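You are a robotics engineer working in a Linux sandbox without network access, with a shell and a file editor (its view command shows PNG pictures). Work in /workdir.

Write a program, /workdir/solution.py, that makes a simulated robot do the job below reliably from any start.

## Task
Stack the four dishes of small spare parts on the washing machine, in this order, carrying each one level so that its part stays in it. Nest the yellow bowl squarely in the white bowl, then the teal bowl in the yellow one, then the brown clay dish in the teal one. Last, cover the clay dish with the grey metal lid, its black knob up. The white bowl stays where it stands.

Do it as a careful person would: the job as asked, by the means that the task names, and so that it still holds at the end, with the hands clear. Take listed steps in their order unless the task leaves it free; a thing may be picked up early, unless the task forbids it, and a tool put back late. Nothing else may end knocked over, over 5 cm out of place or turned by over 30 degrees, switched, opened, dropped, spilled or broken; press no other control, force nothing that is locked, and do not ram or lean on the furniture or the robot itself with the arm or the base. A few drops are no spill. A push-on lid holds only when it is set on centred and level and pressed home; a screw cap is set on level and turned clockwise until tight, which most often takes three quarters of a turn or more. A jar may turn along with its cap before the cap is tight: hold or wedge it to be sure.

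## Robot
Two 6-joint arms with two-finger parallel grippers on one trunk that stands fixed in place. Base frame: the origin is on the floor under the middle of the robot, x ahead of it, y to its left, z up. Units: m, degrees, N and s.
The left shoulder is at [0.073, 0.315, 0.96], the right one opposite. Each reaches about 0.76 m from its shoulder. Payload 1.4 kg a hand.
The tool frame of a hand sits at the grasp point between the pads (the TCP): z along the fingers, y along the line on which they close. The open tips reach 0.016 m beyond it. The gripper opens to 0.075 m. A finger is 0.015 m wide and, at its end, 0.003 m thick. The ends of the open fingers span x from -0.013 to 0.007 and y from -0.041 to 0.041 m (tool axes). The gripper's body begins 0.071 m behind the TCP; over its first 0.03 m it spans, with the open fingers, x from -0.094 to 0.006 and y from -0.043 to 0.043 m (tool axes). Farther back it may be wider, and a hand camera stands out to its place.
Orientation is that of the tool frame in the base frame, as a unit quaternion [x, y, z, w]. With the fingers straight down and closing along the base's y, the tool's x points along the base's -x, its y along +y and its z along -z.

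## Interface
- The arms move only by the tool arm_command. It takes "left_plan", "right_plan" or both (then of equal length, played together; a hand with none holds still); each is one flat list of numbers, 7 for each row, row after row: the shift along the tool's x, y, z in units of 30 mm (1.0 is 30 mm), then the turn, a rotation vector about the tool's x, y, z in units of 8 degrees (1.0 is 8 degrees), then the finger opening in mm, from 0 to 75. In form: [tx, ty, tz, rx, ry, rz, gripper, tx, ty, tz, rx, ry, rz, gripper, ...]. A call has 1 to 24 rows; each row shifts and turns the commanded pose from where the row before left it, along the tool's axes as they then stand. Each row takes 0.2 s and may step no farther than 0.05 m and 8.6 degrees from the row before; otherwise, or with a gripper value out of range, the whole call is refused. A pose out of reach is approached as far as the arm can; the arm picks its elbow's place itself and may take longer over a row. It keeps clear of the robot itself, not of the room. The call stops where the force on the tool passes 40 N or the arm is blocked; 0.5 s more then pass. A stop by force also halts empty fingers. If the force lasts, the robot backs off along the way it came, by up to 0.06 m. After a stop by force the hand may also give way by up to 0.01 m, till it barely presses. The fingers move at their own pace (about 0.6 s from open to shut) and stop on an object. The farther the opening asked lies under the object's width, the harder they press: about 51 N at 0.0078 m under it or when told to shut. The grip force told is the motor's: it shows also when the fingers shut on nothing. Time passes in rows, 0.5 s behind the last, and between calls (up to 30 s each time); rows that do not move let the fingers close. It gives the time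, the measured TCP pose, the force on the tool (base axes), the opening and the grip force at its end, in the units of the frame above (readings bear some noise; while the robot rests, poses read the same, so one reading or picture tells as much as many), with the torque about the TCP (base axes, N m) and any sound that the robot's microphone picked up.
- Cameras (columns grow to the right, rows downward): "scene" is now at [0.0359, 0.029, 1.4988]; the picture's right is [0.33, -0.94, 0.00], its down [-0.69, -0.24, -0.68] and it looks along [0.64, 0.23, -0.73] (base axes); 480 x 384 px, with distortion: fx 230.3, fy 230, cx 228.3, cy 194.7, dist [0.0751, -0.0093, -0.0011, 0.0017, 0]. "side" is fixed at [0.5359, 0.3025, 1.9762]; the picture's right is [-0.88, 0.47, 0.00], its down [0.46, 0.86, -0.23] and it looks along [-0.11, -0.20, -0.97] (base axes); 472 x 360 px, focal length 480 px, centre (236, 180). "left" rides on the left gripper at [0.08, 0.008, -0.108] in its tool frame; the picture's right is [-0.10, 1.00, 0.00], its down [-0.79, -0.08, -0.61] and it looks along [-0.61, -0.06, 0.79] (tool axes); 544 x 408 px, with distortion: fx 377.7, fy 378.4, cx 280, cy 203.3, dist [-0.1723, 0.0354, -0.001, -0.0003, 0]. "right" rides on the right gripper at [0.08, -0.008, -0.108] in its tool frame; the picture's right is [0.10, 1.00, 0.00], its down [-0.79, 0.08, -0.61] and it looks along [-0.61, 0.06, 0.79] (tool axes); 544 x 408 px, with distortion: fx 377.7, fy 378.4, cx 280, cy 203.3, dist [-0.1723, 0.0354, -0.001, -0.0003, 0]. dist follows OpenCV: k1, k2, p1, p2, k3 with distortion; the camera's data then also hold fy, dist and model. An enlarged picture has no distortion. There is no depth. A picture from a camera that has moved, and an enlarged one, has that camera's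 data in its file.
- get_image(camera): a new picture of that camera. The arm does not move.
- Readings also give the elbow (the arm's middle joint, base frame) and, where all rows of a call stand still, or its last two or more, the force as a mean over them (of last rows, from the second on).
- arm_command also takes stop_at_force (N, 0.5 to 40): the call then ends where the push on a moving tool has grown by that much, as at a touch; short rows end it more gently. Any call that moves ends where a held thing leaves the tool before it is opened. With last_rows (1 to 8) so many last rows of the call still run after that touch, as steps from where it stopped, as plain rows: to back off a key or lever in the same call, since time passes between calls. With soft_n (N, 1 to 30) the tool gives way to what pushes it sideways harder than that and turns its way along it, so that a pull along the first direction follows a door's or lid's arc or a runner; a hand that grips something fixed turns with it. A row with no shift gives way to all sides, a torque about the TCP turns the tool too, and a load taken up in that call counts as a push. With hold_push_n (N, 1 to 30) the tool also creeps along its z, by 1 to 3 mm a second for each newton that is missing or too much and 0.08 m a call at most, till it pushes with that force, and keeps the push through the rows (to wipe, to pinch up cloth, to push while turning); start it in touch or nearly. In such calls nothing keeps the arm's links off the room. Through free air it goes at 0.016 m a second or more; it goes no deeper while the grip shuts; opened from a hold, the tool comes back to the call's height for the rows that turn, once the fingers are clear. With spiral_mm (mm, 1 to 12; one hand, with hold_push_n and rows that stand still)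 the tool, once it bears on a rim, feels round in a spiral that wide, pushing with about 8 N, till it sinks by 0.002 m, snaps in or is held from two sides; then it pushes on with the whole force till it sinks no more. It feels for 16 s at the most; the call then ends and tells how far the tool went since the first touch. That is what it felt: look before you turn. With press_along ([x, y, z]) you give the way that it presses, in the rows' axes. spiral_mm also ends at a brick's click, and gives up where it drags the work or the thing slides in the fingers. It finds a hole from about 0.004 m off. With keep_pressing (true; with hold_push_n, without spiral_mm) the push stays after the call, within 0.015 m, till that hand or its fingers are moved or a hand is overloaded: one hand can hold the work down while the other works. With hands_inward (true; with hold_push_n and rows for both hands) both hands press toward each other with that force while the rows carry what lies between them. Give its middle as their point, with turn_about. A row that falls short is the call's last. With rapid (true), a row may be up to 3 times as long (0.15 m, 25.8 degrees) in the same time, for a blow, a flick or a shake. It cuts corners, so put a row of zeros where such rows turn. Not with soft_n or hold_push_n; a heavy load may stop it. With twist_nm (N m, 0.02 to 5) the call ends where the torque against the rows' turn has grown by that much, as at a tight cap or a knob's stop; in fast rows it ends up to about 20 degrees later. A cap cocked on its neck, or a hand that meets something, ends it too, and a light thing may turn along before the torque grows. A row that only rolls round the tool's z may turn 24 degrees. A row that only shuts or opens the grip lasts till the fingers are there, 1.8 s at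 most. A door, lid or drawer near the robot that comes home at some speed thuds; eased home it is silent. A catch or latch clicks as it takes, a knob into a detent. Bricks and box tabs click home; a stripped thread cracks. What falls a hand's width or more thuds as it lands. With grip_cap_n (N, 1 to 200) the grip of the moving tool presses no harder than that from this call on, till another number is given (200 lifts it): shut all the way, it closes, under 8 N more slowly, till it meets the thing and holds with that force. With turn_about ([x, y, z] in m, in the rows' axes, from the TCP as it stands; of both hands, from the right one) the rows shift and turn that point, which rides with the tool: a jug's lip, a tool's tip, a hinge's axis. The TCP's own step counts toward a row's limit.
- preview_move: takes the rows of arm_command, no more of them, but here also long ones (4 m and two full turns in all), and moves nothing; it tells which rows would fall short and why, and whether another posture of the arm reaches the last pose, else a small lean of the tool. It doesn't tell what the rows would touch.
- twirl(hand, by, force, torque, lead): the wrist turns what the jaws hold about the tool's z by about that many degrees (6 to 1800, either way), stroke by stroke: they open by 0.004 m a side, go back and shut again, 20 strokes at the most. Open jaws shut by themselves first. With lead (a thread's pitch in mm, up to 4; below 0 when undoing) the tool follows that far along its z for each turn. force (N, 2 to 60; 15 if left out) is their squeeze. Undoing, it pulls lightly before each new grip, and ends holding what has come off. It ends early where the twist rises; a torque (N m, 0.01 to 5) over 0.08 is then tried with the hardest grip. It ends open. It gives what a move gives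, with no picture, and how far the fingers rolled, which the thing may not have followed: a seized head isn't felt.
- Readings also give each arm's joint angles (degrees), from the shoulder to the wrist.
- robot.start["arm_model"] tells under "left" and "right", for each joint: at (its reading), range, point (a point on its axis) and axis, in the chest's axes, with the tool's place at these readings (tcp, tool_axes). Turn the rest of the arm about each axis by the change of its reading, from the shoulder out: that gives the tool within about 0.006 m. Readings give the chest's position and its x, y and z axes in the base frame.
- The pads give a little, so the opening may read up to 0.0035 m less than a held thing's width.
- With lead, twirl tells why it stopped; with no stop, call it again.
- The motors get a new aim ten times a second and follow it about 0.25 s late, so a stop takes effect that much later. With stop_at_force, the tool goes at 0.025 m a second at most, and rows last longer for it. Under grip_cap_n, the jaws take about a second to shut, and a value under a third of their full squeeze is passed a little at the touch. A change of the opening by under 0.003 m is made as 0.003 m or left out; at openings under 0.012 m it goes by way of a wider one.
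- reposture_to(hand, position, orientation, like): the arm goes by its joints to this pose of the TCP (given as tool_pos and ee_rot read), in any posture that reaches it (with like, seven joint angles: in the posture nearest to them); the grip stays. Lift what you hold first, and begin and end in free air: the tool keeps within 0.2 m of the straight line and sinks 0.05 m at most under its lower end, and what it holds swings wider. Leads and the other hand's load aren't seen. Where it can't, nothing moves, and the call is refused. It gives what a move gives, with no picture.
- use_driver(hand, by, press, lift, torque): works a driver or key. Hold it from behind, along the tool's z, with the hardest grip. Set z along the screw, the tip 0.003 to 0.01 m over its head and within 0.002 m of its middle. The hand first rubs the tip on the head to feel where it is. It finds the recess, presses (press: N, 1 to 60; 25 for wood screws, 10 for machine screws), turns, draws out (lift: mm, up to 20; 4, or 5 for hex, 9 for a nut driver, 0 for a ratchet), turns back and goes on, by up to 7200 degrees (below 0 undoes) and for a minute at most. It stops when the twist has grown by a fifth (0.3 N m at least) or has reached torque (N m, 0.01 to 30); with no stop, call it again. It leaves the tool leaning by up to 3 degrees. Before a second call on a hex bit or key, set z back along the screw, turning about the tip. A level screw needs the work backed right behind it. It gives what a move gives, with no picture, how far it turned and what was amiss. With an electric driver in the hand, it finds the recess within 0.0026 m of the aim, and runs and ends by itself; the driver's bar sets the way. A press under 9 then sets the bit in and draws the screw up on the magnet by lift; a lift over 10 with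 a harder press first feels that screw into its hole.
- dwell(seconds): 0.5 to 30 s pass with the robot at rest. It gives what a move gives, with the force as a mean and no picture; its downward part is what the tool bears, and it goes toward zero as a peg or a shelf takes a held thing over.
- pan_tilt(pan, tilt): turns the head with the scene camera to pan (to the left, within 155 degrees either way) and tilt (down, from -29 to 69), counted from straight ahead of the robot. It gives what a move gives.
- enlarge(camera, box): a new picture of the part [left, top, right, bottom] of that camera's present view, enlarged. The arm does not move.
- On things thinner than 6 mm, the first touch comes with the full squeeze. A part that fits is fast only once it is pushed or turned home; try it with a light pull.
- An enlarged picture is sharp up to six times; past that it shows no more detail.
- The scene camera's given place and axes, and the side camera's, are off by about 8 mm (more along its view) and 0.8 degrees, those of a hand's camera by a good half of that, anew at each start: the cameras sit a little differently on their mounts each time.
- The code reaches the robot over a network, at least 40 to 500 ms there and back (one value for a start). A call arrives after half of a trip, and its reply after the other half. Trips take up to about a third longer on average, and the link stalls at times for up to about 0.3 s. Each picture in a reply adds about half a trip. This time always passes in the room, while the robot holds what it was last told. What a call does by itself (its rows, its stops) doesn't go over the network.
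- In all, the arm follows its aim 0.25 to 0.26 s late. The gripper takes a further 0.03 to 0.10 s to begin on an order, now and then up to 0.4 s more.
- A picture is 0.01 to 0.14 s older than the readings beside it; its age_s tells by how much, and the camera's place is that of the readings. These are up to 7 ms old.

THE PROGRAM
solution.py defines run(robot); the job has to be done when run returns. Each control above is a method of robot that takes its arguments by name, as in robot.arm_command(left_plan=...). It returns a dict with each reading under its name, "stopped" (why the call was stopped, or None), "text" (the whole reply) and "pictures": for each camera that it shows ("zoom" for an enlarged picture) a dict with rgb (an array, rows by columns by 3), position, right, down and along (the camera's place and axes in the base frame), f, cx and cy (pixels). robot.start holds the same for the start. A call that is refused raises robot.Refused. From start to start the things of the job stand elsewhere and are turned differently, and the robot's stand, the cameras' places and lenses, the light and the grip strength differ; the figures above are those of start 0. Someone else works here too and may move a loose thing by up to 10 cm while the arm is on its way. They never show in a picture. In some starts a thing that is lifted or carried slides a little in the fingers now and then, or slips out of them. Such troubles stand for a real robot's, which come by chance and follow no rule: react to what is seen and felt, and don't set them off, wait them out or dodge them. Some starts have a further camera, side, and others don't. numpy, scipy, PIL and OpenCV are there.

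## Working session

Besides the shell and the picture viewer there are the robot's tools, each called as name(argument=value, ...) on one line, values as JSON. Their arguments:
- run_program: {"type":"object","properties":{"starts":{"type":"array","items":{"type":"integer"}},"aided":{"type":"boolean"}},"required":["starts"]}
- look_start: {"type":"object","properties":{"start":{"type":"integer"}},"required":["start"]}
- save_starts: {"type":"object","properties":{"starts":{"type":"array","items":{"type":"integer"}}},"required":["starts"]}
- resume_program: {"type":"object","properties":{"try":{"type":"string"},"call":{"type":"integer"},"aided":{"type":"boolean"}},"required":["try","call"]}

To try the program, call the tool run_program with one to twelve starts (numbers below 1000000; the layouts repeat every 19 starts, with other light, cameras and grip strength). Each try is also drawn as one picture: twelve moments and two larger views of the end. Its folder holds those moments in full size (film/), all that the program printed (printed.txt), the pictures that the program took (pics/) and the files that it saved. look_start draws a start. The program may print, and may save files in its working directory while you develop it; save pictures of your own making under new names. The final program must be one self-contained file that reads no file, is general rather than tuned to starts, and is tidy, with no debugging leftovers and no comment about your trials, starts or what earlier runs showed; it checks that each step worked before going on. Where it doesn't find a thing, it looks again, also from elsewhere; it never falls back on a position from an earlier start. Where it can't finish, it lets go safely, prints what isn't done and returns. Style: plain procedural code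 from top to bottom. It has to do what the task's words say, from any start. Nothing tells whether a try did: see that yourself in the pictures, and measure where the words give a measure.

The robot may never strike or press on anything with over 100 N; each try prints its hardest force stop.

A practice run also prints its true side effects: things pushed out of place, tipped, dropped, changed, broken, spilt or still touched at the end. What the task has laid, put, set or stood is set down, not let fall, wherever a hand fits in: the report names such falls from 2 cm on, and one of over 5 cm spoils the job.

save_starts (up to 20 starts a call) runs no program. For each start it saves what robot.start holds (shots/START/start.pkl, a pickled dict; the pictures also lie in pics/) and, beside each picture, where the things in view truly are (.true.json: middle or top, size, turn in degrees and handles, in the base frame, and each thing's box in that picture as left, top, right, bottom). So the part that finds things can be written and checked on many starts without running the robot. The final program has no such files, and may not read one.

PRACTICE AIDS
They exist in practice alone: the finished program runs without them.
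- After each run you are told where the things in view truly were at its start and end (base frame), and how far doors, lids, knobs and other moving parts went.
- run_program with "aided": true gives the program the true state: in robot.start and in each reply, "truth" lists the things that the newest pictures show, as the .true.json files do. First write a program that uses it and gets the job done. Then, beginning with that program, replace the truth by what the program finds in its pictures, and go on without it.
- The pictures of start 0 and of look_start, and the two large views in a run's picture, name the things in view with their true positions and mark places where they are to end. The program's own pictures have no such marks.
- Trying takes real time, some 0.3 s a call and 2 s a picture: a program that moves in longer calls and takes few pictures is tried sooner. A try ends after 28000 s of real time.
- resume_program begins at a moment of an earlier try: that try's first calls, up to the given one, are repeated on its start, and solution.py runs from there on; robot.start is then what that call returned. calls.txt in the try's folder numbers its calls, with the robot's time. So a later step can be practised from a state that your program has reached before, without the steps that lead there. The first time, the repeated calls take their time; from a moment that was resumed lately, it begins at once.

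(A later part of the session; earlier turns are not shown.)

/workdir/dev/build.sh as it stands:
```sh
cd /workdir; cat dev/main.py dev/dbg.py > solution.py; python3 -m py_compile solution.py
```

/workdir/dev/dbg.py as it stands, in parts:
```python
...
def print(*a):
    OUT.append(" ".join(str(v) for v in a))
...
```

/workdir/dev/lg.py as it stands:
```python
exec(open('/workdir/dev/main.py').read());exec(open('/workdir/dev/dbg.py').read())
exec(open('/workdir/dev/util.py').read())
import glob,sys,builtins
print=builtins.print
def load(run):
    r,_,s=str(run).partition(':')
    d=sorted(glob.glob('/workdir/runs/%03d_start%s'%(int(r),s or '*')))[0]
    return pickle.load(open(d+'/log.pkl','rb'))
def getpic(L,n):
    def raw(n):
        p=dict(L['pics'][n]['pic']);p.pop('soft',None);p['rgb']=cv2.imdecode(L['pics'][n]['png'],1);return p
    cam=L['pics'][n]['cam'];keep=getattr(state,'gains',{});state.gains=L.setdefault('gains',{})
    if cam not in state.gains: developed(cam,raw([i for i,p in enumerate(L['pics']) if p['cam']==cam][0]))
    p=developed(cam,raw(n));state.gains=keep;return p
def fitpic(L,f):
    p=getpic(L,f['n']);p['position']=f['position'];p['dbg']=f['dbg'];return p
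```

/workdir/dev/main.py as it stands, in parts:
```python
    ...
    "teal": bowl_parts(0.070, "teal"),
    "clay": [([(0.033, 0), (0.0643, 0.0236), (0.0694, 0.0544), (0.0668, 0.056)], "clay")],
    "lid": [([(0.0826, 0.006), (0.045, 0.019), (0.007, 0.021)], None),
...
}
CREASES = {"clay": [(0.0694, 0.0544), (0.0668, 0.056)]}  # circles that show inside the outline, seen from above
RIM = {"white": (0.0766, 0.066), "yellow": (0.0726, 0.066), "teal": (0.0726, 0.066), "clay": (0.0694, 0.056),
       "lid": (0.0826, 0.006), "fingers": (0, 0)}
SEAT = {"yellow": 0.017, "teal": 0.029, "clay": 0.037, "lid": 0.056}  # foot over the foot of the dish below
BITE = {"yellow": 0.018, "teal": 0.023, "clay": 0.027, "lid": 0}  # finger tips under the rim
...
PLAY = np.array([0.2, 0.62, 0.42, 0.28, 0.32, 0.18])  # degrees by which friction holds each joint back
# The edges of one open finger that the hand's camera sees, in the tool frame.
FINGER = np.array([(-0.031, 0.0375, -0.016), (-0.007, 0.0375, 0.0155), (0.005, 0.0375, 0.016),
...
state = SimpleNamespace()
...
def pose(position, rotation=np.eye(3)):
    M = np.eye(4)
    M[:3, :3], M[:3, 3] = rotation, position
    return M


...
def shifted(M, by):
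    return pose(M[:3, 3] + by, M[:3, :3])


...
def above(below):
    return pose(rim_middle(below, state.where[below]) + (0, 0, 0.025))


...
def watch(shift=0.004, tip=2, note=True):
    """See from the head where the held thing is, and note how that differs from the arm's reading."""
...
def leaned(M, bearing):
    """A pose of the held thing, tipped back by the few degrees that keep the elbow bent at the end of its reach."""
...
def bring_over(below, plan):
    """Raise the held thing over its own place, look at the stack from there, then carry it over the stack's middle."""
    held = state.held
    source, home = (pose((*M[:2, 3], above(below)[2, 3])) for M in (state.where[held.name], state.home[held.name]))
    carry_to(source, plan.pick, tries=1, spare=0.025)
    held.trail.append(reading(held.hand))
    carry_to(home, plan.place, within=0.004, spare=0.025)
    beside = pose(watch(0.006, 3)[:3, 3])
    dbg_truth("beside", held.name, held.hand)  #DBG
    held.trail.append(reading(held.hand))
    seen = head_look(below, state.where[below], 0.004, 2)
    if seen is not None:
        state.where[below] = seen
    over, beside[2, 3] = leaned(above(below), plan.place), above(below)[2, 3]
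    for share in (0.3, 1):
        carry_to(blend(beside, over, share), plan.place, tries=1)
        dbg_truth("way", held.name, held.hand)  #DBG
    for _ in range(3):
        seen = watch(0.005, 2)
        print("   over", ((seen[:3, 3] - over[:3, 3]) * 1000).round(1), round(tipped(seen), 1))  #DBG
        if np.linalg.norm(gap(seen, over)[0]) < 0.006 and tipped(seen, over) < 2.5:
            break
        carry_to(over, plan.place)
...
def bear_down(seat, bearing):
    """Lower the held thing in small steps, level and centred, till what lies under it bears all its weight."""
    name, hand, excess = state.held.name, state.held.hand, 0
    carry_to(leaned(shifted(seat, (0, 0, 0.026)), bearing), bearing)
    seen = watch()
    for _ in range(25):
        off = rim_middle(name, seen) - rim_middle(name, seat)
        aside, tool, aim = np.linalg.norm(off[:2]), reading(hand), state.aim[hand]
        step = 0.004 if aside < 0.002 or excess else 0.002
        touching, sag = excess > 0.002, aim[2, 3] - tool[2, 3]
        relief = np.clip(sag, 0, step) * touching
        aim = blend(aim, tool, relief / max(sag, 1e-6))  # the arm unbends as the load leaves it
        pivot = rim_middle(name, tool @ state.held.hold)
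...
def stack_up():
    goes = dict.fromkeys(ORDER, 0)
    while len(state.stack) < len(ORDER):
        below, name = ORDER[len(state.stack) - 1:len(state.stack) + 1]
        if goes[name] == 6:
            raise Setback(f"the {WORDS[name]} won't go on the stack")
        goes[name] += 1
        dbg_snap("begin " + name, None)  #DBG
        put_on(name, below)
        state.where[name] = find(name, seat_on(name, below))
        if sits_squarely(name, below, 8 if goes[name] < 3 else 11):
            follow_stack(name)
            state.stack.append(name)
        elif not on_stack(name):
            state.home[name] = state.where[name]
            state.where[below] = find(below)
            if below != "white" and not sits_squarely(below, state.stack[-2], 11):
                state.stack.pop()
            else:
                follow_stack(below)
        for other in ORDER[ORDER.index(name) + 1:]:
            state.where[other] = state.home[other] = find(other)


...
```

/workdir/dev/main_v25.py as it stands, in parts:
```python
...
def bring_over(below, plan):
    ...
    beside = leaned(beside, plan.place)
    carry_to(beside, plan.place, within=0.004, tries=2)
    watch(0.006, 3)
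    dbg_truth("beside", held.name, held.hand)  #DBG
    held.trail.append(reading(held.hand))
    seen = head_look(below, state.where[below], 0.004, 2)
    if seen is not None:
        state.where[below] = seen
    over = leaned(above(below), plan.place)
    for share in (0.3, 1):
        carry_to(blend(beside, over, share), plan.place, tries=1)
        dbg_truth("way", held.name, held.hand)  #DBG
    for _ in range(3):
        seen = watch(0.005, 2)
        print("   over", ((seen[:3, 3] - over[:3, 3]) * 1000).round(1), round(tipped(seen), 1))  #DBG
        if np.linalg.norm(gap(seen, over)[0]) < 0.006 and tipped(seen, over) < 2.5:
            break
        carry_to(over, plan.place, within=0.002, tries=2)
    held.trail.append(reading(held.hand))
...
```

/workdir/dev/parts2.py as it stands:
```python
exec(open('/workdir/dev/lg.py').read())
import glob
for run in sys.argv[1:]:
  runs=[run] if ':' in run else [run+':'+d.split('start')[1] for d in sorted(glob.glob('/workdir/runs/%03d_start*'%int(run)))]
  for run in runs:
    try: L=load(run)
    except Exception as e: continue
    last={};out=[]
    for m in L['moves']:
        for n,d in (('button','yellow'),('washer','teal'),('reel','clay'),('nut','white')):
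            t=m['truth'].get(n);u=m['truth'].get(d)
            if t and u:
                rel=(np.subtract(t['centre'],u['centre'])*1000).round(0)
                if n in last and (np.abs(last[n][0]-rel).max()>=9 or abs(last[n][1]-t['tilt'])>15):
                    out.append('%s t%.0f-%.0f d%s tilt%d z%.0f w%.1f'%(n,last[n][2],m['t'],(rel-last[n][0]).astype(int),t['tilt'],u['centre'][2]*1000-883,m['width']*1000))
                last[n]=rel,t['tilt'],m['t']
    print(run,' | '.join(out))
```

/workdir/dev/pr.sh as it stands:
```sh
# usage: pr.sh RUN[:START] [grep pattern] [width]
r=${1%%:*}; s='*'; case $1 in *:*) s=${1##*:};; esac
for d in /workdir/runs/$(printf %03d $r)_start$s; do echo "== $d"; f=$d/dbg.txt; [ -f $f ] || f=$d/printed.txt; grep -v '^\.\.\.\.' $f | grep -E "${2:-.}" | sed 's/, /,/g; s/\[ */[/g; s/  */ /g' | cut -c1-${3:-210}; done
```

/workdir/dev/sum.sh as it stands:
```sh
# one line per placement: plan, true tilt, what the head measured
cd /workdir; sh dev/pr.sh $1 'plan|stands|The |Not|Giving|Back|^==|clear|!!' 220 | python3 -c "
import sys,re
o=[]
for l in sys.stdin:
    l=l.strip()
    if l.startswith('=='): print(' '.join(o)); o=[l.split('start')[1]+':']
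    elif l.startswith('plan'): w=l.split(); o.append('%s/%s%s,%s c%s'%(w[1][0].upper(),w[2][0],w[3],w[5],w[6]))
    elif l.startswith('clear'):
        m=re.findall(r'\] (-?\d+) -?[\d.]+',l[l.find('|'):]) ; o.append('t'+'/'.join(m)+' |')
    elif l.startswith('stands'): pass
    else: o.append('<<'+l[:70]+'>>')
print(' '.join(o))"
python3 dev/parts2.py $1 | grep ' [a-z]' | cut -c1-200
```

```bash
cd /workdir && cat dev/resume.py; cat dev/dbg.py; grep -n "243\.\|246\." runs/026_start61/calls.txt | cut -c1-200; sh dev/pr.sh 25:52 "seated|clear" 120;  sh dev/pr.sh 25:56 "seated|clear" 120; sh dev/pr.sh 25:51 "seated|clear" 120
```

```text
# usage: resume.py RUN:START TAG INDEX EXPFILE   (EXPFILE defines exp(plan))
exec(open('/workdir/dev/lg.py').read())
import base64,zlib
L=load(sys.argv[1]);tag,call,blob=[s for s in L['snaps'] if s[0]==sys.argv[2]][int(sys.argv[3])]
src=open('/workdir/dev/main.py').read()+open('/workdir/dev/dbg.py').read()+open(sys.argv[4]).read()+'''
def plain_run(robot):
    import base64, zlib
    keep, plan = pickle.loads(zlib.decompress(base64.b64decode(%r)))
    vars(state).update(keep)
    state.robot, state.reply = robot, robot.start
    CALLS[0] = %d
    if "left_tool_pos" not in state.reply:
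        state.reply = robot.dwell(seconds=0.5)
    exp(plan)
'''%(base64.b64encode(zlib.compress(blob)),call)
open('/workdir/solution.py','w').write(src)
print('call',call,[(s[0],s[1]) for s in L['snaps']])


import pickle, traceback
np.set_printoptions(precision=4, suppress=True, linewidth=160)
LOG = dict(pics=[], fits=[], moves=[], snaps=[])
CALLS = [0]
import builtins
OUT = []
def print(*a):
    OUT.append(" ".join(str(v) for v in a))
def dbg_names(things):
    out = {}
    for t in things or ():
        n = {"bowl": "white", "clay bowl": "clay", "pot lid": "lid", "coat button": "button", "tap washer": "washer", "thread reel": "reel", "hex nut": "nut"}.get(t["name"])
        if t["name"] == "plastic bowl":
            n = "plastic"
            for u in things:
                if u["name"] in ("mill bowl", "fruit bowl") and np.linalg.norm(np.subtract(u["top"], t["centre"])) < 0.0295 and abs(np.linalg.norm(np.subtract(u["top"], t["centre"])) - 0.028) < 0.0016:
                    n = "yellow" if u["name"] == "mill bowl" else "teal"
        if t["name"] == "breakfast bowl":
            out.setdefault("white", dict(centre=[t["top"][0], t["top"][1], t["top"][2] + 0.028], tilt=-1, yaw=t["yaw"]))
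        if n:
            out[n] = t
    return out
def dbg_pic(reply, cam):
    pic = list(reply["pictures"].values())[0]
    pic["n"] = len(LOG["pics"])
    state.truth = dbg_names(reply.get("truth"))
    LOG["pics"].append(dict(cam=cam, pic={k: v for k, v in pic.items() if k != "rgb"}, png=cv2.imencode(".png", pic["rgb"])[1], truth=state.truth, t=state.reply["time_s"],
                            tools={h: reading(h) for h in HANDS}))
def dbg_fit(pic, name, guess, shift, tip, M, match, doubt):
    LOG["fits"].append(dict(n=pic.get("n"), position=pic["position"], name=name, guess=guess, shift=shift, tip=tip, M=M, match=match, doubt=doubt, dbg=pic["dbg"]))
    if pic.get("n") is None or not hasattr(state, "reply") or (len(LOG["fits"]) > 1 and LOG["fits"][-2]["n"] == pic["n"] and LOG["fits"][-2]["name"] == name and match < LOG["fits"][-2]["match"] + 0.08):
        return
    t = getattr(state, "truth", {}).get(name)
    err = "" if not t else " err %s" % ((apply(M, (0, 0, {"clay": 0.028, "lid": 0.023}.get(name, 0.033))) - t["centre"]) * 1000).round(0)
    print("  fit %d %s %s d %s tilt %s m %.2f c %d dbt %.1f%s" % (pic["n"], LOG["pics"][pic["n"]]["cam"], name, ((rim_middle(name, M) - rim_middle(name, guess)) * 1000).round(1),
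          np.degrees(M[:2, 2]).round(1) if name != "fingers" else "", match, looks_right(pic, name, M), doubt * 1000, err))
def dbg_move(hand):
    r = state.reply
    LOG["moves"].append(dict(hand=hand, aim=state.aim[hand], sent=state.sent[hand], read=reading(hand), t=r["time_s"], force=r[hand + "_wrist_force"], q=r.get(hand + "_joint angles"), width=r[hand + "_grip_width"], truth=dbg_names(r.get("truth"))))
    for k, v in r.items():
        if any(w in k for w in ("reach", "sound", "hear", "micro")) or (k == "stopped" and v):
            print("  !! t", r["time_s"], k, v)
def dbg_truth(tag, name, hand):
    r = state.reply
    t = dbg_names(r.get("truth"))
    print(" ", tag, "t", r["time_s"], "w", r[hand + "_grip_width"], r[hand + "_finger_force"], "F", r[hand + "_wrist_force"], "lag", (gap(state.aim[hand], reading(hand))[0] * 1000).round(0),
          *["| %s %s %s %s" % (n, t[n]["centre"], t[n].get("tilt"), t[n].get("yaw")) for n in (ORDER[ORDER.index(name) - 1], name) if n in t],
          *["| part %s %s" % ((np.subtract(t[p]["centre"], t[name]["centre"])[:2] * 1000).round(), t[p]["tilt"]) for p in [dict(yellow="button", teal="washer", clay="reel").get(name)] if p in t and name in t])
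def dbg_snap(tag, plan):
    keep = {k: v for k, v in vars(state).items() if k not in ("robot", "reply", "truth")}
    keep["head"] = {k: (np.zeros(v.shape, np.uint8)[:, :, :0] if k == "rgb" else v) for k, v in state.head.items() if k not in ("soft", "dbg")}
    if keep.get("held"):
        keep["held"] = SimpleNamespace(**{k: v for k, v in vars(keep["held"]).items() if k != "picture"})
    LOG["snaps"].append((tag, CALLS[0], pickle.dumps((keep, plan))))
    print("snap", tag, "call", CALLS[0])
class Counting:
    def __init__(self, robot):
        self.robot = robot
    def __getattr__(self, name):
        f = getattr(self.robot, name)
        if name in ("start", "Refused"):
            return f
        def call(**k):
            CALLS[0] += 1
            return f(**k)
        return call
def dbg_jumps():
    last = {}
    for m in sorted(LOG["moves"] + LOG["pics"], key=lambda m: m["t"]):
        tools = list(m["tools"].values()) if "tools" in m else [m["read"]]
        for n in ORDER:
            t = m["truth"].get(n)
            if not t:
                continue
            c = np.array(t["centre"])
            near = min(np.linalg.norm(T[:3, 3] - c) for T in tools)
            if n in last and np.linalg.norm(c - last[n][1]) > 0.012 and near > 0.1 and last[n][2] > 0.1:
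                print("!! jump", n, "t", last[n][0], m["t"], last[n][1], c, "tool %.2f -> %.2f" % (last[n][2], near))
            last[n] = m["t"], c, near
plain_run = run
def run(robot):
    try:
        plain_run(Counting(robot))
    except Exception:
        print(traceback.format_exc())
    dbg_jumps()
    pickle.dump(LOG, open("log.pkl", "wb"))
    open("dbg.txt", "w").write("\n".join(OUT) + "\n")
    builtins.print("\n".join(l[:120] for l in OUT if l.startswith(("The ", "Not", "Trace", "Done")) or "!!" in l or l.startswith(("Back", "Giving"))))
179:179 243.8 s arm_command
180:180 246.2 s arm_command
== /workdir/runs/025_start52
 seated t 74.9 w 0.0024 15.5 F [-4.1,2.0,-2.3] lag [0. 0. 2.] | white [0.611,0.115,0.883] 0 88.0 | yellow [0.613,0.116,0
 clear t 91.8 w 0.075 0.0 F [-1.8,-0.9,-1.7] lag [1. 0. -2.] | white [0.611,0.115,0.883] -1 88.0 | yellow [0.612,0.116,0
 seated t 146.1 w 0.005 14.7 F [-1.8,-1.2,-3.1] lag [-1. 0. 1.] | yellow [0.613,0.117,0.896] 0 85.0 | teal [0.614,0.117,
 clear t 165.3 w 0.0748 0.0 F [-1.2,1.6,-2.3] lag [2. -2. -2.] | yellow [0.613,0.117,0.896] 0 85.0 | teal [0.614,0.117,0
 seated t 233.1 w 0.0044 54.3 F [1.1,-0.3,1.5] lag [-0. -0. -1.] | teal [0.615,0.116,0.93] 2 110.0 | clay [0.617,0.115,0
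 clear t 250.3 w 0.075 0.0 F [-1.6,-2.0,-2.9] lag [0. 2. -1.] | teal [0.613,0.117,0.93] 0 110.0 | clay [0.617,0.116,0.96
 seated t 317.0 w 0.01 39.3 F [0.2,-0.1,-0.1] lag [0. 0. -1.] | teal [0.611,0.117,0.923] 1 124.0 | clay [0.614,0.118,0.9
 clear t 334.1 w 0.0748 0.0 F [-3.7,-2.9,-3.6] lag [1. 1. 0.] | teal [0.611,0.117,0.923] 0 124.0 | clay [0.615,0.118,0.9
 seated t 395.9 w 0.0328 25.7 F [-0.2,0.2,-2.2] lag [-0. 0. -1.] | clay [0.616,0.118,0.956] 7 91.0 | lid [0.608,0.118,1.
 clear t 411.5 w 0.0748 0.0 F [-2.6,-2.1,-3.6] lag [0. 0. 0.] | clay [0.615,0.118,0.956] 8 91.0 | lid [0.606,0.117,1.006
== /workdir/runs/025_start56
 seated t 65.3 w 0.0027 15.9 F [-1.0,0.4,-3.7] lag [0. 0. 0.] | white [0.511,0.081,0.883] 0 89.0 | yellow [0.511,0.081,0
 clear t 81.5 w 0.0749 0.0 F [0.5,-0.1,0.4] lag [0. 1. -1.] | white [0.51,0.085,0.883] -1 91.0 | yellow [0.51,0.085,0.90
 seated t 207.4 w 0.0027 15.8 F [-1.5,-1.7,-0.9] lag [0. -1. -0.] | yellow [0.511,0.087,0.901] 0 80.0 | teal [0.512,0.08
 clear t 226.9 w 0.0749 0.0 F [-0.3,0.7,0.8] lag [1. -2. -1.] | yellow [0.511,0.087,0.901] 0 80.0 | teal [0.512,0.087,0.
 seated t 282.9 w 0.0042 55.9 F [-0.5,-0.3,1.0] lag [-0. 0. -1.] | teal [0.512,0.087,0.928] 1 80.0 | clay [0.514,0.086,0
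 clear t 298.9 w 0.0749 0.1 F [-0.8,-0.4,0.4] lag [2. 2. -2.] | teal [0.512,0.087,0.928] 0 80.0 | clay [0.515,0.086,0.96
 seated t 355.6 w 0.0327 27.0 F [2.4,-0.2,-1.2] lag [-0. 0. -0.] | clay [0.515,0.086,0.962] 6 76.0 | lid [0.511,0.089,1.
 clear t 370.6 w 0.0745 0.0 F [0.8,-0.6,1.4] lag [1. 1. -0.] | clay [0.515,0.086,0.961] 7 76.0 | lid [0.51,0.089,1.012] 
== /workdir/runs/025_start51
 seated t 93.1 w 0.0022 13.1 F [-0.6,0.9,-1.8] lag [-0. -0. -1.] | white [0.482,0.05,0.883] 0 89.0 | yellow [0.482,0.049
 clear t 112.5 w 0.075 0.0 F [-0.2,-0.9,-0.2] lag [2. 0. -1.] | white [0.482,0.05,0.883] -1 89.0 | yellow [0.482,0.049,0
 seated t 191.2 w 0.0025 14.1 F [-1.3,-1.5,-2.6] lag [-1. 0. -0.] | yellow [0.483,0.05,0.906] 1 72.0 | teal [0.485,0.051
 clear t 214.0 w 0.075 0.1 F [-0.1,0.0,0.0] lag [2. -0. -3.] | yellow [0.483,0.05,0.906] 1 72.0 | teal [0.484,0.05,0.933
 seated t 290.6 w 0.0043 49.6 F [-8.8,4.3,-3.1] lag [-0. -1. -1.] | teal [0.484,0.05,0.933] 1 108.0 | clay [0.486,0.049,
 clear t 309.7 w 0.075 0.2 F [-1.0,-0.3,-1.1] lag [2. -1. -0.] | teal [0.484,0.05,0.933] 1 108.0 | clay [0.487,0.05,0.96
 seated t 388.0 w 0.0328 27.2 F [-5.1,3.7,-5.6] lag [-1. -0. -1.] | clay [0.487,0.05,0.967] 5 68.0 | lid [0.484,0.05,1.0
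 clear t 407.4 w 0.0748 0.0 F [2.2,-0.1,1.4] lag [2. -0. -0.] | clay [0.487,0.05,0.967] 5 68.0 | lid [0.484,0.051,1.018]
```

```bash
cd /workdir && grep -n " 233.1 " runs/025_start52/calls.txt; grep -n " 282.9 " runs/025_start56/calls.txt; grep -n " 290.6 " runs/025_start51/calls.txt; grep -n " 220.1 " runs/026_start74/calls.txt
cat > solution.py <<'E'
import numpy as np
def show(tag, r):
    t = {x["name"]: x for x in r.get("truth", [])}
    c = t.get("clay bowl")
    f = t.get("fruit bowl")
    print(tag, r["time_s"], r["left_grip_width"], r["left_finger_force"], c and (np.round((np.subtract(c["centre"], f["top"]) - (0, 0, .028)) * 1000) if f else c["centre"], c["tilt"]))
def run(robot):
    show("start", robot.start)
    for cap in (20, 10, 6, 3, 1.5):
        r = robot.arm_command(left_plan=[0, 0, 0, 0, 0, 0, 0] * 2, grip_cap_n=cap)
        show(cap, r)
    w = r["left_grip_width"] * 1000
    for d in (3.2, 6.5, 11):
        r = robot.arm_command(left_plan=[0, 0, 0, 0, 0, 0, w + d] * 2)
        show(d, r)
E
```

```text
193:193 233.1 s arm_command
235:235 282.9 s arm_command
187:187 290.6 s arm_command
194:194 220.1 s arm_command
```

resume_program(try="026_start61", call=179, aided=true)

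```text
start 61: the program ran to its end; ended at 254 s after 8 calls; force stops 0; side effects: none; picture: runs/027_start61/film.png
truly, at the start (base frame, m): plastic bowl middle [0.5, 0.258, 0.883], turned 90.0 degrees; breakfast bowl top [0.56, 0.058, 0.855], turned 90.0 degrees; plastic bowl middle [0.68, -0.132, 0.883], turned 90.0 degrees; mill bowl top [0.5, 0.258, 0.855], turned 90.0 degrees; clay bowl middle [0.68, 0.238, 0.878], turned 90.0 degrees; fruit bowl top [0.68, -0.132, 0.855], turned 90.0 degrees; pot lid middle [0.49, -0.148, 0.873], turned -172.0 degrees; washing machine start button middle [0.404, -0.175, 0.76], slid to -0.0 (shut 0.0, open 0.002); coat button middle [0.5, 0.258, 0.857], turned 90.0 degrees; washing machine soap drawer middle [0.487, 0.266, 0.77], slid to 0.0 (shut 0.0, open 0.2); tumble dryer start button middle [0.384, 0.465, 0.76], slid to -0.0 (shut 0.0, open 0.002); clothes peg middle [0.483, 0.47, 0.855], turned 121.0 degrees; washing machine program dial middle [0.396, 0.085, 0.776], turned to -0.0 degrees (shut 0.0, open 315.0); arm of a red peg middle [0.491, 0.477, 0.855], turned to -0.0 degrees (shut 0.0, open 22.0); clothes peg middle [0.506, 0.53, 0.855], turned 113.0 degrees; arm of a blue peg middle [0.515, 0.536, 0.855], turned to -0.0 degrees (shut 0.0, open 22.0)
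truly, at the end (base frame, m): plastic bowl middle [0.561, 0.058, 0.905], turned 75.0 degrees; breakfast bowl top [0.561, 0.058, 0.855], turned 89.0 degrees; plastic bowl middle [0.561, 0.058, 0.932], turned 111.0 degrees; mill bowl top [0.561, 0.058, 0.877], turned 75.0 degrees; clay bowl middle [0.564, 0.056, 0.965], turned 72.0 degrees; fruit bowl top [0.561, 0.058, 0.903], turned 111.0 degrees; pot lid middle [0.49, -0.148, 0.873], turned -172.0 degrees; thread reel middle [0.564, 0.055, 0.958], turned 71.0 degrees; tap washer middle [0.582, 0.071, 0.906], turned 93.0 degrees; bowl middle [0.561, 0.058, 0.883], turned 89.0 degrees; coat button middle [0.575, 0.055, 0.879], turned 92.0 degrees; washing machine program dial middle [0.396, 0.085, 0.776], turned to -0.0 degrees (shut 0.0, open 315.0); washing machine soap drawer middle [0.487, 0.266, 0.77], slid to 0.0 (shut 0.0, open 0.2); dosing cup middle [0.87, 0.008, 0.88], turned 90.0 degrees; arm of a yellow peg middle [0.582, 0.471, 0.855], turned to -0.0 degrees (shut 0.0, open 22.0); clothes peg middle [0.483, 0.47, 0.855], turned 121.0 degrees
truly, parts that move: washing machine start button slides from 0 (shut) to 2 (open) mm: -0 at the start, -0 to -0 on the way, -0 at the end; washing machine soap drawer slides from 0 (shut) to 200 (open) mm: 0 at the start, 0 to 0 on the way, 0 at the end; tumble dryer start button slides from 0 (shut) to 2 (open) mm: -0 at the start, -0 to -0 on the way, -0 at the end; washing machine program dial turns from 0 (shut) to 315 (open) degrees: -0 at the start, -0 to -0 on the way, -0 at the end; arm of a red peg turns from 0 (shut) to 22 (open) degrees: -0 at the start, -0 to -0 on the way, -0 at the end; arm of a blue peg turns from 0 (shut) to 22 (open) degrees: -0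 at the start, -0 to -0 on the way, -0 at the end; arm of a yellow peg turns from 0 (shut) to 22 (open) degrees: -0 at the start, -0 to -0 on the way, -0 at the end; arm of a pink peg turns from 0 (shut) to 22 (open) degrees: -0 at the start, -0 to -0 on the way, -0 at the end
start 243.8 0.0043 51.7 (array([ 1., -2., 37.]), 2)
20 245.0 0.0047 21.7 (array([ 1., -2., 37.]), 2)
10 246.1 0.0047 10.7 (array([ 1., -2., 37.]), 2)
6 247.2 0.0047 5.7 (array([ 1., -2., 37.]), 2)
3 248.3 0.0047 5.2 (array([ 1., -2., 37.]), 3)
1.5 249.4 0.0047 5.3 (array([ 1., -2., 38.]), 3)
3.2 251.0 0.0071 0.0 (array([ 3., -2., 34.]), 8)
6.5 252.4 0.0109 0.0 (array([ 3., -2., 34.]), 8)
11 253.5 0.0161 0.1 (array([ 3., -2., 34.]), 8)
```

```bash
cd /workdir && for r in 25 26; do sh dev/pr.sh $r "stands. clay|^==" 100 | tr '\n' ' ' | sed 's/== .workdir.runs./\n/g'; done; echo; sh dev/sum.sh 25 | cut -c1-250 | grep -o "^[0-9]*:\|C/[^|]*" | tr '\n' ' '
```

```text
025_start49  stands? clay [1.3 -0.7 8.1] [-1.2 0.4] 
025_start50  stands? clay [-0.6 1.1 4.6] [0.2 -3.4] 
025_start51  stands? clay [-0.4 -0.2 5.1] [-5.2 0.8] 
025_start52  stands? clay [-2. 0.8 3.7] [-7.8 2.4]  stands? clay [-2.4 -0.1 1. ] [-6.3 0.9] 
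025_start53  stands? clay [-0.2 -0.1 4.4] [-3.2 2.1] 
025_start54  stands? clay [0.9 -0.8 5.4] [-1.3 1.1] 
025_start55 
025_start56  stands? clay [-0. -0.2 -1.1] [-5.5 1.2] 
025_start57  stands? clay [-1.8 -2. 8.4] [-1.6 -0.4] 
025_start58  stands? clay [0.1 1.3 7.7] [-0.3 0.5] 
025_start59  stands? clay [-0.1 -0.4 7.4] [-1.8 0.8] 
025_start60  stands? clay [0.3 0.9 2.5] [-1.2 0.3] 
026_start49  stands? clay [1. 0.4 7.4] [-1.1 0.5] 
026_start52  stands? clay [-0.1 0.2 6. ] [-2.8 1.3] 
026_start55  stands? clay [-0.7 -0.9 7.2] [-0.4 1. ] 
026_start60  stands? clay [-0.5 -0.3 8.1] [-0.3 0.5] 
026_start61  stands? clay [-0.1 -0.3 3.1] [-6.8 1.8] 
026_start66  stands? clay [-0.5 0. 6. ] [-1. 1.2] 
026_start68  stands? clay [1. 0.5 7.3] [-0.9 0.5] 
026_start71  stands? clay [2.1 -0.6 5.8] [-0.9 0.8] 
026_start73  stands? clay [84.4 213.9 -83.9] [0.9 0. ]  stands? clay [0.9 -0.6 7.7] [-1. 0.1]  stands? clay [-0.1 -0.1 7.9] [-1. 0.1] 
026_start74  stands? clay [-0.6 -0.3 5.2] [-4.2 -0.4] 
49: C/l130,55 c2.6 t0/1  50: C/l130,40 c0.3 t3/3  51: C/l120,40 c0.3 t1/5  52: C/l130,50 c1.9 t0/9  C/l110,65 c4.3 t0/7  53: C/l130,45 c0.4 t1/4  54: C/l130,50 c1.6 t1/2  55: 56: C/l120,40 c0.3 t0/6  57: C/l120,40 c0.3 t0/2  58: C/l120,40 c0.6 t1/0  59: C/l130,45 c0.8 t2/2  60: C/l130,40 c0.4 t2/2  25: 25: 25: 25: 25: 25: 25: 
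```

```bash
cd /workdir && for r in 25 26; do sh dev/pr.sh $r "stands. (clay|lid|yellow|teal)|^==" 100 | sed 's/stands? //' | tr '\n' ' ' | sed 's/== .workdir.runs./\n/g'; done | cut -c1-230
```

```text
025_start49  yellow [0.5 8.4 -4.4] [0.1 0.4]  teal [122.3 -177.6 -40.4] [0.7 -0. ]  yellow [-1.8 -0.1 -4.7] [0.1 0.4]  teal [1.5 1.4 -2.6] [0.2 0.4]  clay [1.3 -0.7 8.1] [-1.2 0.4]  lid [1.4 1. -0.9] [-1.1 0.5] 
025_start50  yellow [1. 0.2 4.3] [-1. 1.]  teal [0.4 0.7 4.8] [-0.5 -0.3]  clay [-0.6 1.1 4.6] [0.2 -3.4]  lid [-0.1 -0.4 -0.5] [0.3 -3.5] 
025_start51  yellow [1.4 -0.3 5.5] [-0.4 0.7]  teal [2.5 0.4 -3.1] [0.9 0.3]  clay [-0.4 -0.2 5.1] [-5.2 0.8]  lid [0.2 -0.2 -0.3] [-5.3 0.8] 
025_start52  yellow [2.2 -0.7 -4.6] [-0.6 -0.4]  teal [2.4 1.6 3.8] [-0.6 -0.2]  clay [-2. 0.8 3.7] [-7.8 2.4]  clay [-2.4 -0.1 1. ] [-6.3 0.9]  lid [-2.5 -1.5 -1.5] [-7.3 0.6] 
025_start53  yellow [4.1 -1.1 6.1] [0.5 1.2]  teal [0.6 0.4 5.1] [0.6 -1.6]  clay [-0.2 -0.1 4.4] [-3.2 2.1]  lid [0.4 -0.4 -0.6] [-3.6 2.2] 
025_start54  yellow [3. 0.4 0.9] [-0. 1.]  teal [0.2 0. 4.8] [-0.5 -0.3]  clay [0.9 -0.8 5.4] [-1.3 1.1]  lid [5.3 -2.1 -0.9] [-1.8 1.9] 
025_start55  yellow [-2.6 7.1 -4. ] [-1.6 -2. ]  teal [123.8 -160.1 -44.2] [0.7 -0.5]  yellow [0.2 0.9 -4.9] [-1.8 -2.1]  teal [121.3 -114.6 -42.8] [0.8 -0.3]  yellow [-0.4 0.7 -4.8] [-1.7 -2.1]  teal [117.8 -118.2 -43.8] [0.6 -0.
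025_start56  yellow [-0.5 4.2 1.9] [-0.2 0.4]  teal [129.3 -197.5 -48.7] [0.7 -0.5]  yellow [-0.6 0.4 2.2] [-0.2 0.4]  teal [1.8 1.6 2.1] [-0.8 -1.1]  clay [-0. -0.2 -1.1] [-5.5 1.2]  lid [1.1 1.7 -1.5] [-6.4 1.8] 
025_start57  yellow [-1.6 4.5 -1.2] [0. -1.4]  teal [0.6 0.8 -5.5] [-0.7 -0.3]  clay [-1.8 -2. 8.4] [-1.6 -0.4]  lid [-0.5 0.4 -1.1] [-1.4 -0.8] 
025_start58  yellow [1.5 -0.6 5.9] [0.2 -0.2]  teal [3.8 2.1 3.9] [0.4 -1.2]  clay [0.1 1.3 7.7] [-0.3 0.5]  lid [2.1 -0.6 -0.9] [-0.3 0.6] 
025_start59  yellow [-1.3 4.2 -3.6] [-0.9 -2.2]  teal [3.4 2.2 4.9] [-1.6 -0.5]  clay [-0.1 -0.4 7.4] [-1.8 0.8]  lid [1.4 0.2 -1. ] [-1.9 0.8] 
025_start60  yellow [-50. 159.6 -16. ] [0.9 0.1]  yellow [1.4 -0.5 5.8] [-0.3 0.6]  teal [-0.3 0.7 3. ] [0.5 -0.6]  clay [0.3 0.9 2.5] [-1.2 0.3]  lid [0.9 0.3 -0.6] [-2.4 0.7] 
026_start49  yellow [2.4 -1. 4.6] [-0.2 0.7]  teal [121.5 -188.6 -49.4] [0.7 -0.1]  yellow [0.1 -0.3 4.1] [-0.3 0.7]  teal [0.5 -0.2 5.3] [0.3 -0. ]  clay [1. 0.4 7.4] [-1.1 0.5]  lid [2.1 -0.8 -0.5] [-0.9 0.7] 
026_start52  yellow [0.1 0.1 3. ] [-0.5 0.5]  teal [1.4 0.2 -2.4] [-0.4 -0.3]  clay [-0.1 0.2 6. ] [-2.8 1.3]  lid [1. -0.5 0.9] [-3.5 1.5] 
026_start55  yellow [0.3 -0. 4.9] [-0.7 0. ]  teal [2.2 1.8 4.5] [-1. -0.9]  clay [-0.7 -0.9 7.2] [-0.4 1. ]  lid [-0.9 1. -0.3] [-0.4 1.2] 
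026_start60  yellow [-0.1 0.3 5.9] [-0. 0.2]  teal [0.5 0.6 -2.3] [0.2 -0.1]  clay [-0.5 -0.3 8.1] [-0.3 0.5]  lid [5.4 0.3 0.1] [-0.3 0.6] 
026_start61  yellow [0.8 -0.7 5.4] [0. 0.1]  teal [0.8 -0.3 -2.8] [-0.1 -0.9]  clay [-0.1 -0.3 3.1] [-6.8 1.8]  lid [0.2 0.8 -1.9] [-7.1 1.9] 
026_start66  yellow [0. 3.8 -1.2] [0.3 1. ]  teal [1.2 1. 3. ] [0.5 -0.7]  clay [-0.5 0. 6. ] [-1. 1.2]  lid [0.8 -0.2 -3.1] [-2.1 1.7] 
026_start68  yellow [0.3 2.7 3.2] [-0.7 0.6]  teal [-0.5 0.1 5.3] [-0.6 0.4]  clay [1. 0.5 7.3] [-0.9 0.5]  lid [-2.5 0.6 -0.4] [-0.9 0.8] 
026_start71  yellow [0.3 0.3 4.6] [-0.6 0.9]  teal [3.1 1.9 5.2] [-1.3 -1.1]  clay [2.1 -0.6 5.8] [-0.9 0.8]  lid [1.1 1. -0.1] [-0.8 0.9] 
026_start73  yellow [0.3 0.4 4.8] [-0.4 1.2]  teal [1.8 1.3 -2.8] [-0. 0.1]  clay [84.4 213.9 -83.9] [0.9 0. ]  teal [0.6 -1.4 -3. ] [-0.1 0.1]  clay [0.9 -0.6 7.7] [-1. 0.1]  lid [-100.3 -230.4 -146. ] [0.9 -0.1]  clay [-0.1 -0.1
026_start74  yellow [0.5 0.5 4.6] [-0.8 1.3]  teal [1.3 1.6 3.6] [-0.8 0.5]  clay [-0.6 -0.3 5.2] [-4.2 -0.4]  lid [-1.9 -0.9 0.8] [-4.6 -0.1] 
```

```bash
cd /workdir && python3 - <<'E'
s=open('dev/main.py').read()
def rep(a,b,n=1):
    global s
    assert s.count(a)==n,(a,s.count(a))
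    s=s.replace(a,b)
rep('[([(0.033, 0), (0.0643, 0.0236), (0.0694, 0.0544), (0.0668, 0.056)], "clay")]','[([(0.033, 0), (0.0645, 0.0236), (0.0696, 0.0544), (0.067, 0.056)], "clay")]')
rep('[(0.0694, 0.0544), (0.0668, 0.056)]}','[(0.0696, 0.0544), (0.067, 0.056)]}')
rep('"clay": (0.0694, 0.056)','"clay": (0.0696, 0.056)')
rep('"clay": 0.037, "lid": 0.056}','"clay": 0.039, "lid": 0.056}')
rep('''    name, hand, excess = state.held.name, state.held.hand, 0
''','''    name, hand, excess = state.held.name, state.held.hand, 0
    seat = shifted(seat, (-STRETCH, 0, 0))
''')
rep('''# The edges of one open finger''','''STRETCH = 0.001  # how far the arm reaches out as it is rid of a load
# The edges of one open finger''')
rep('8 if goes[name] < 3 else 11):','min(2 + 3 * goes[name], 11)):')
rep('''    over, beside[2, 3] = leaned(above(below), plan.place), above(below)[2, 3]
''','''    over = leaned(above(below), plan.place)
    beside = pose((*beside[:2, 3], over[2, 3]))
''')
rep('beside = pose(watch(0.006, 3)[:3, 3])','beside = watch(0.006, 3)')
open('dev/main.py','w').write(s)
E
sh dev/build.sh; cp dev/main.py dev/main_v27.py
```

```text
(no output)
```

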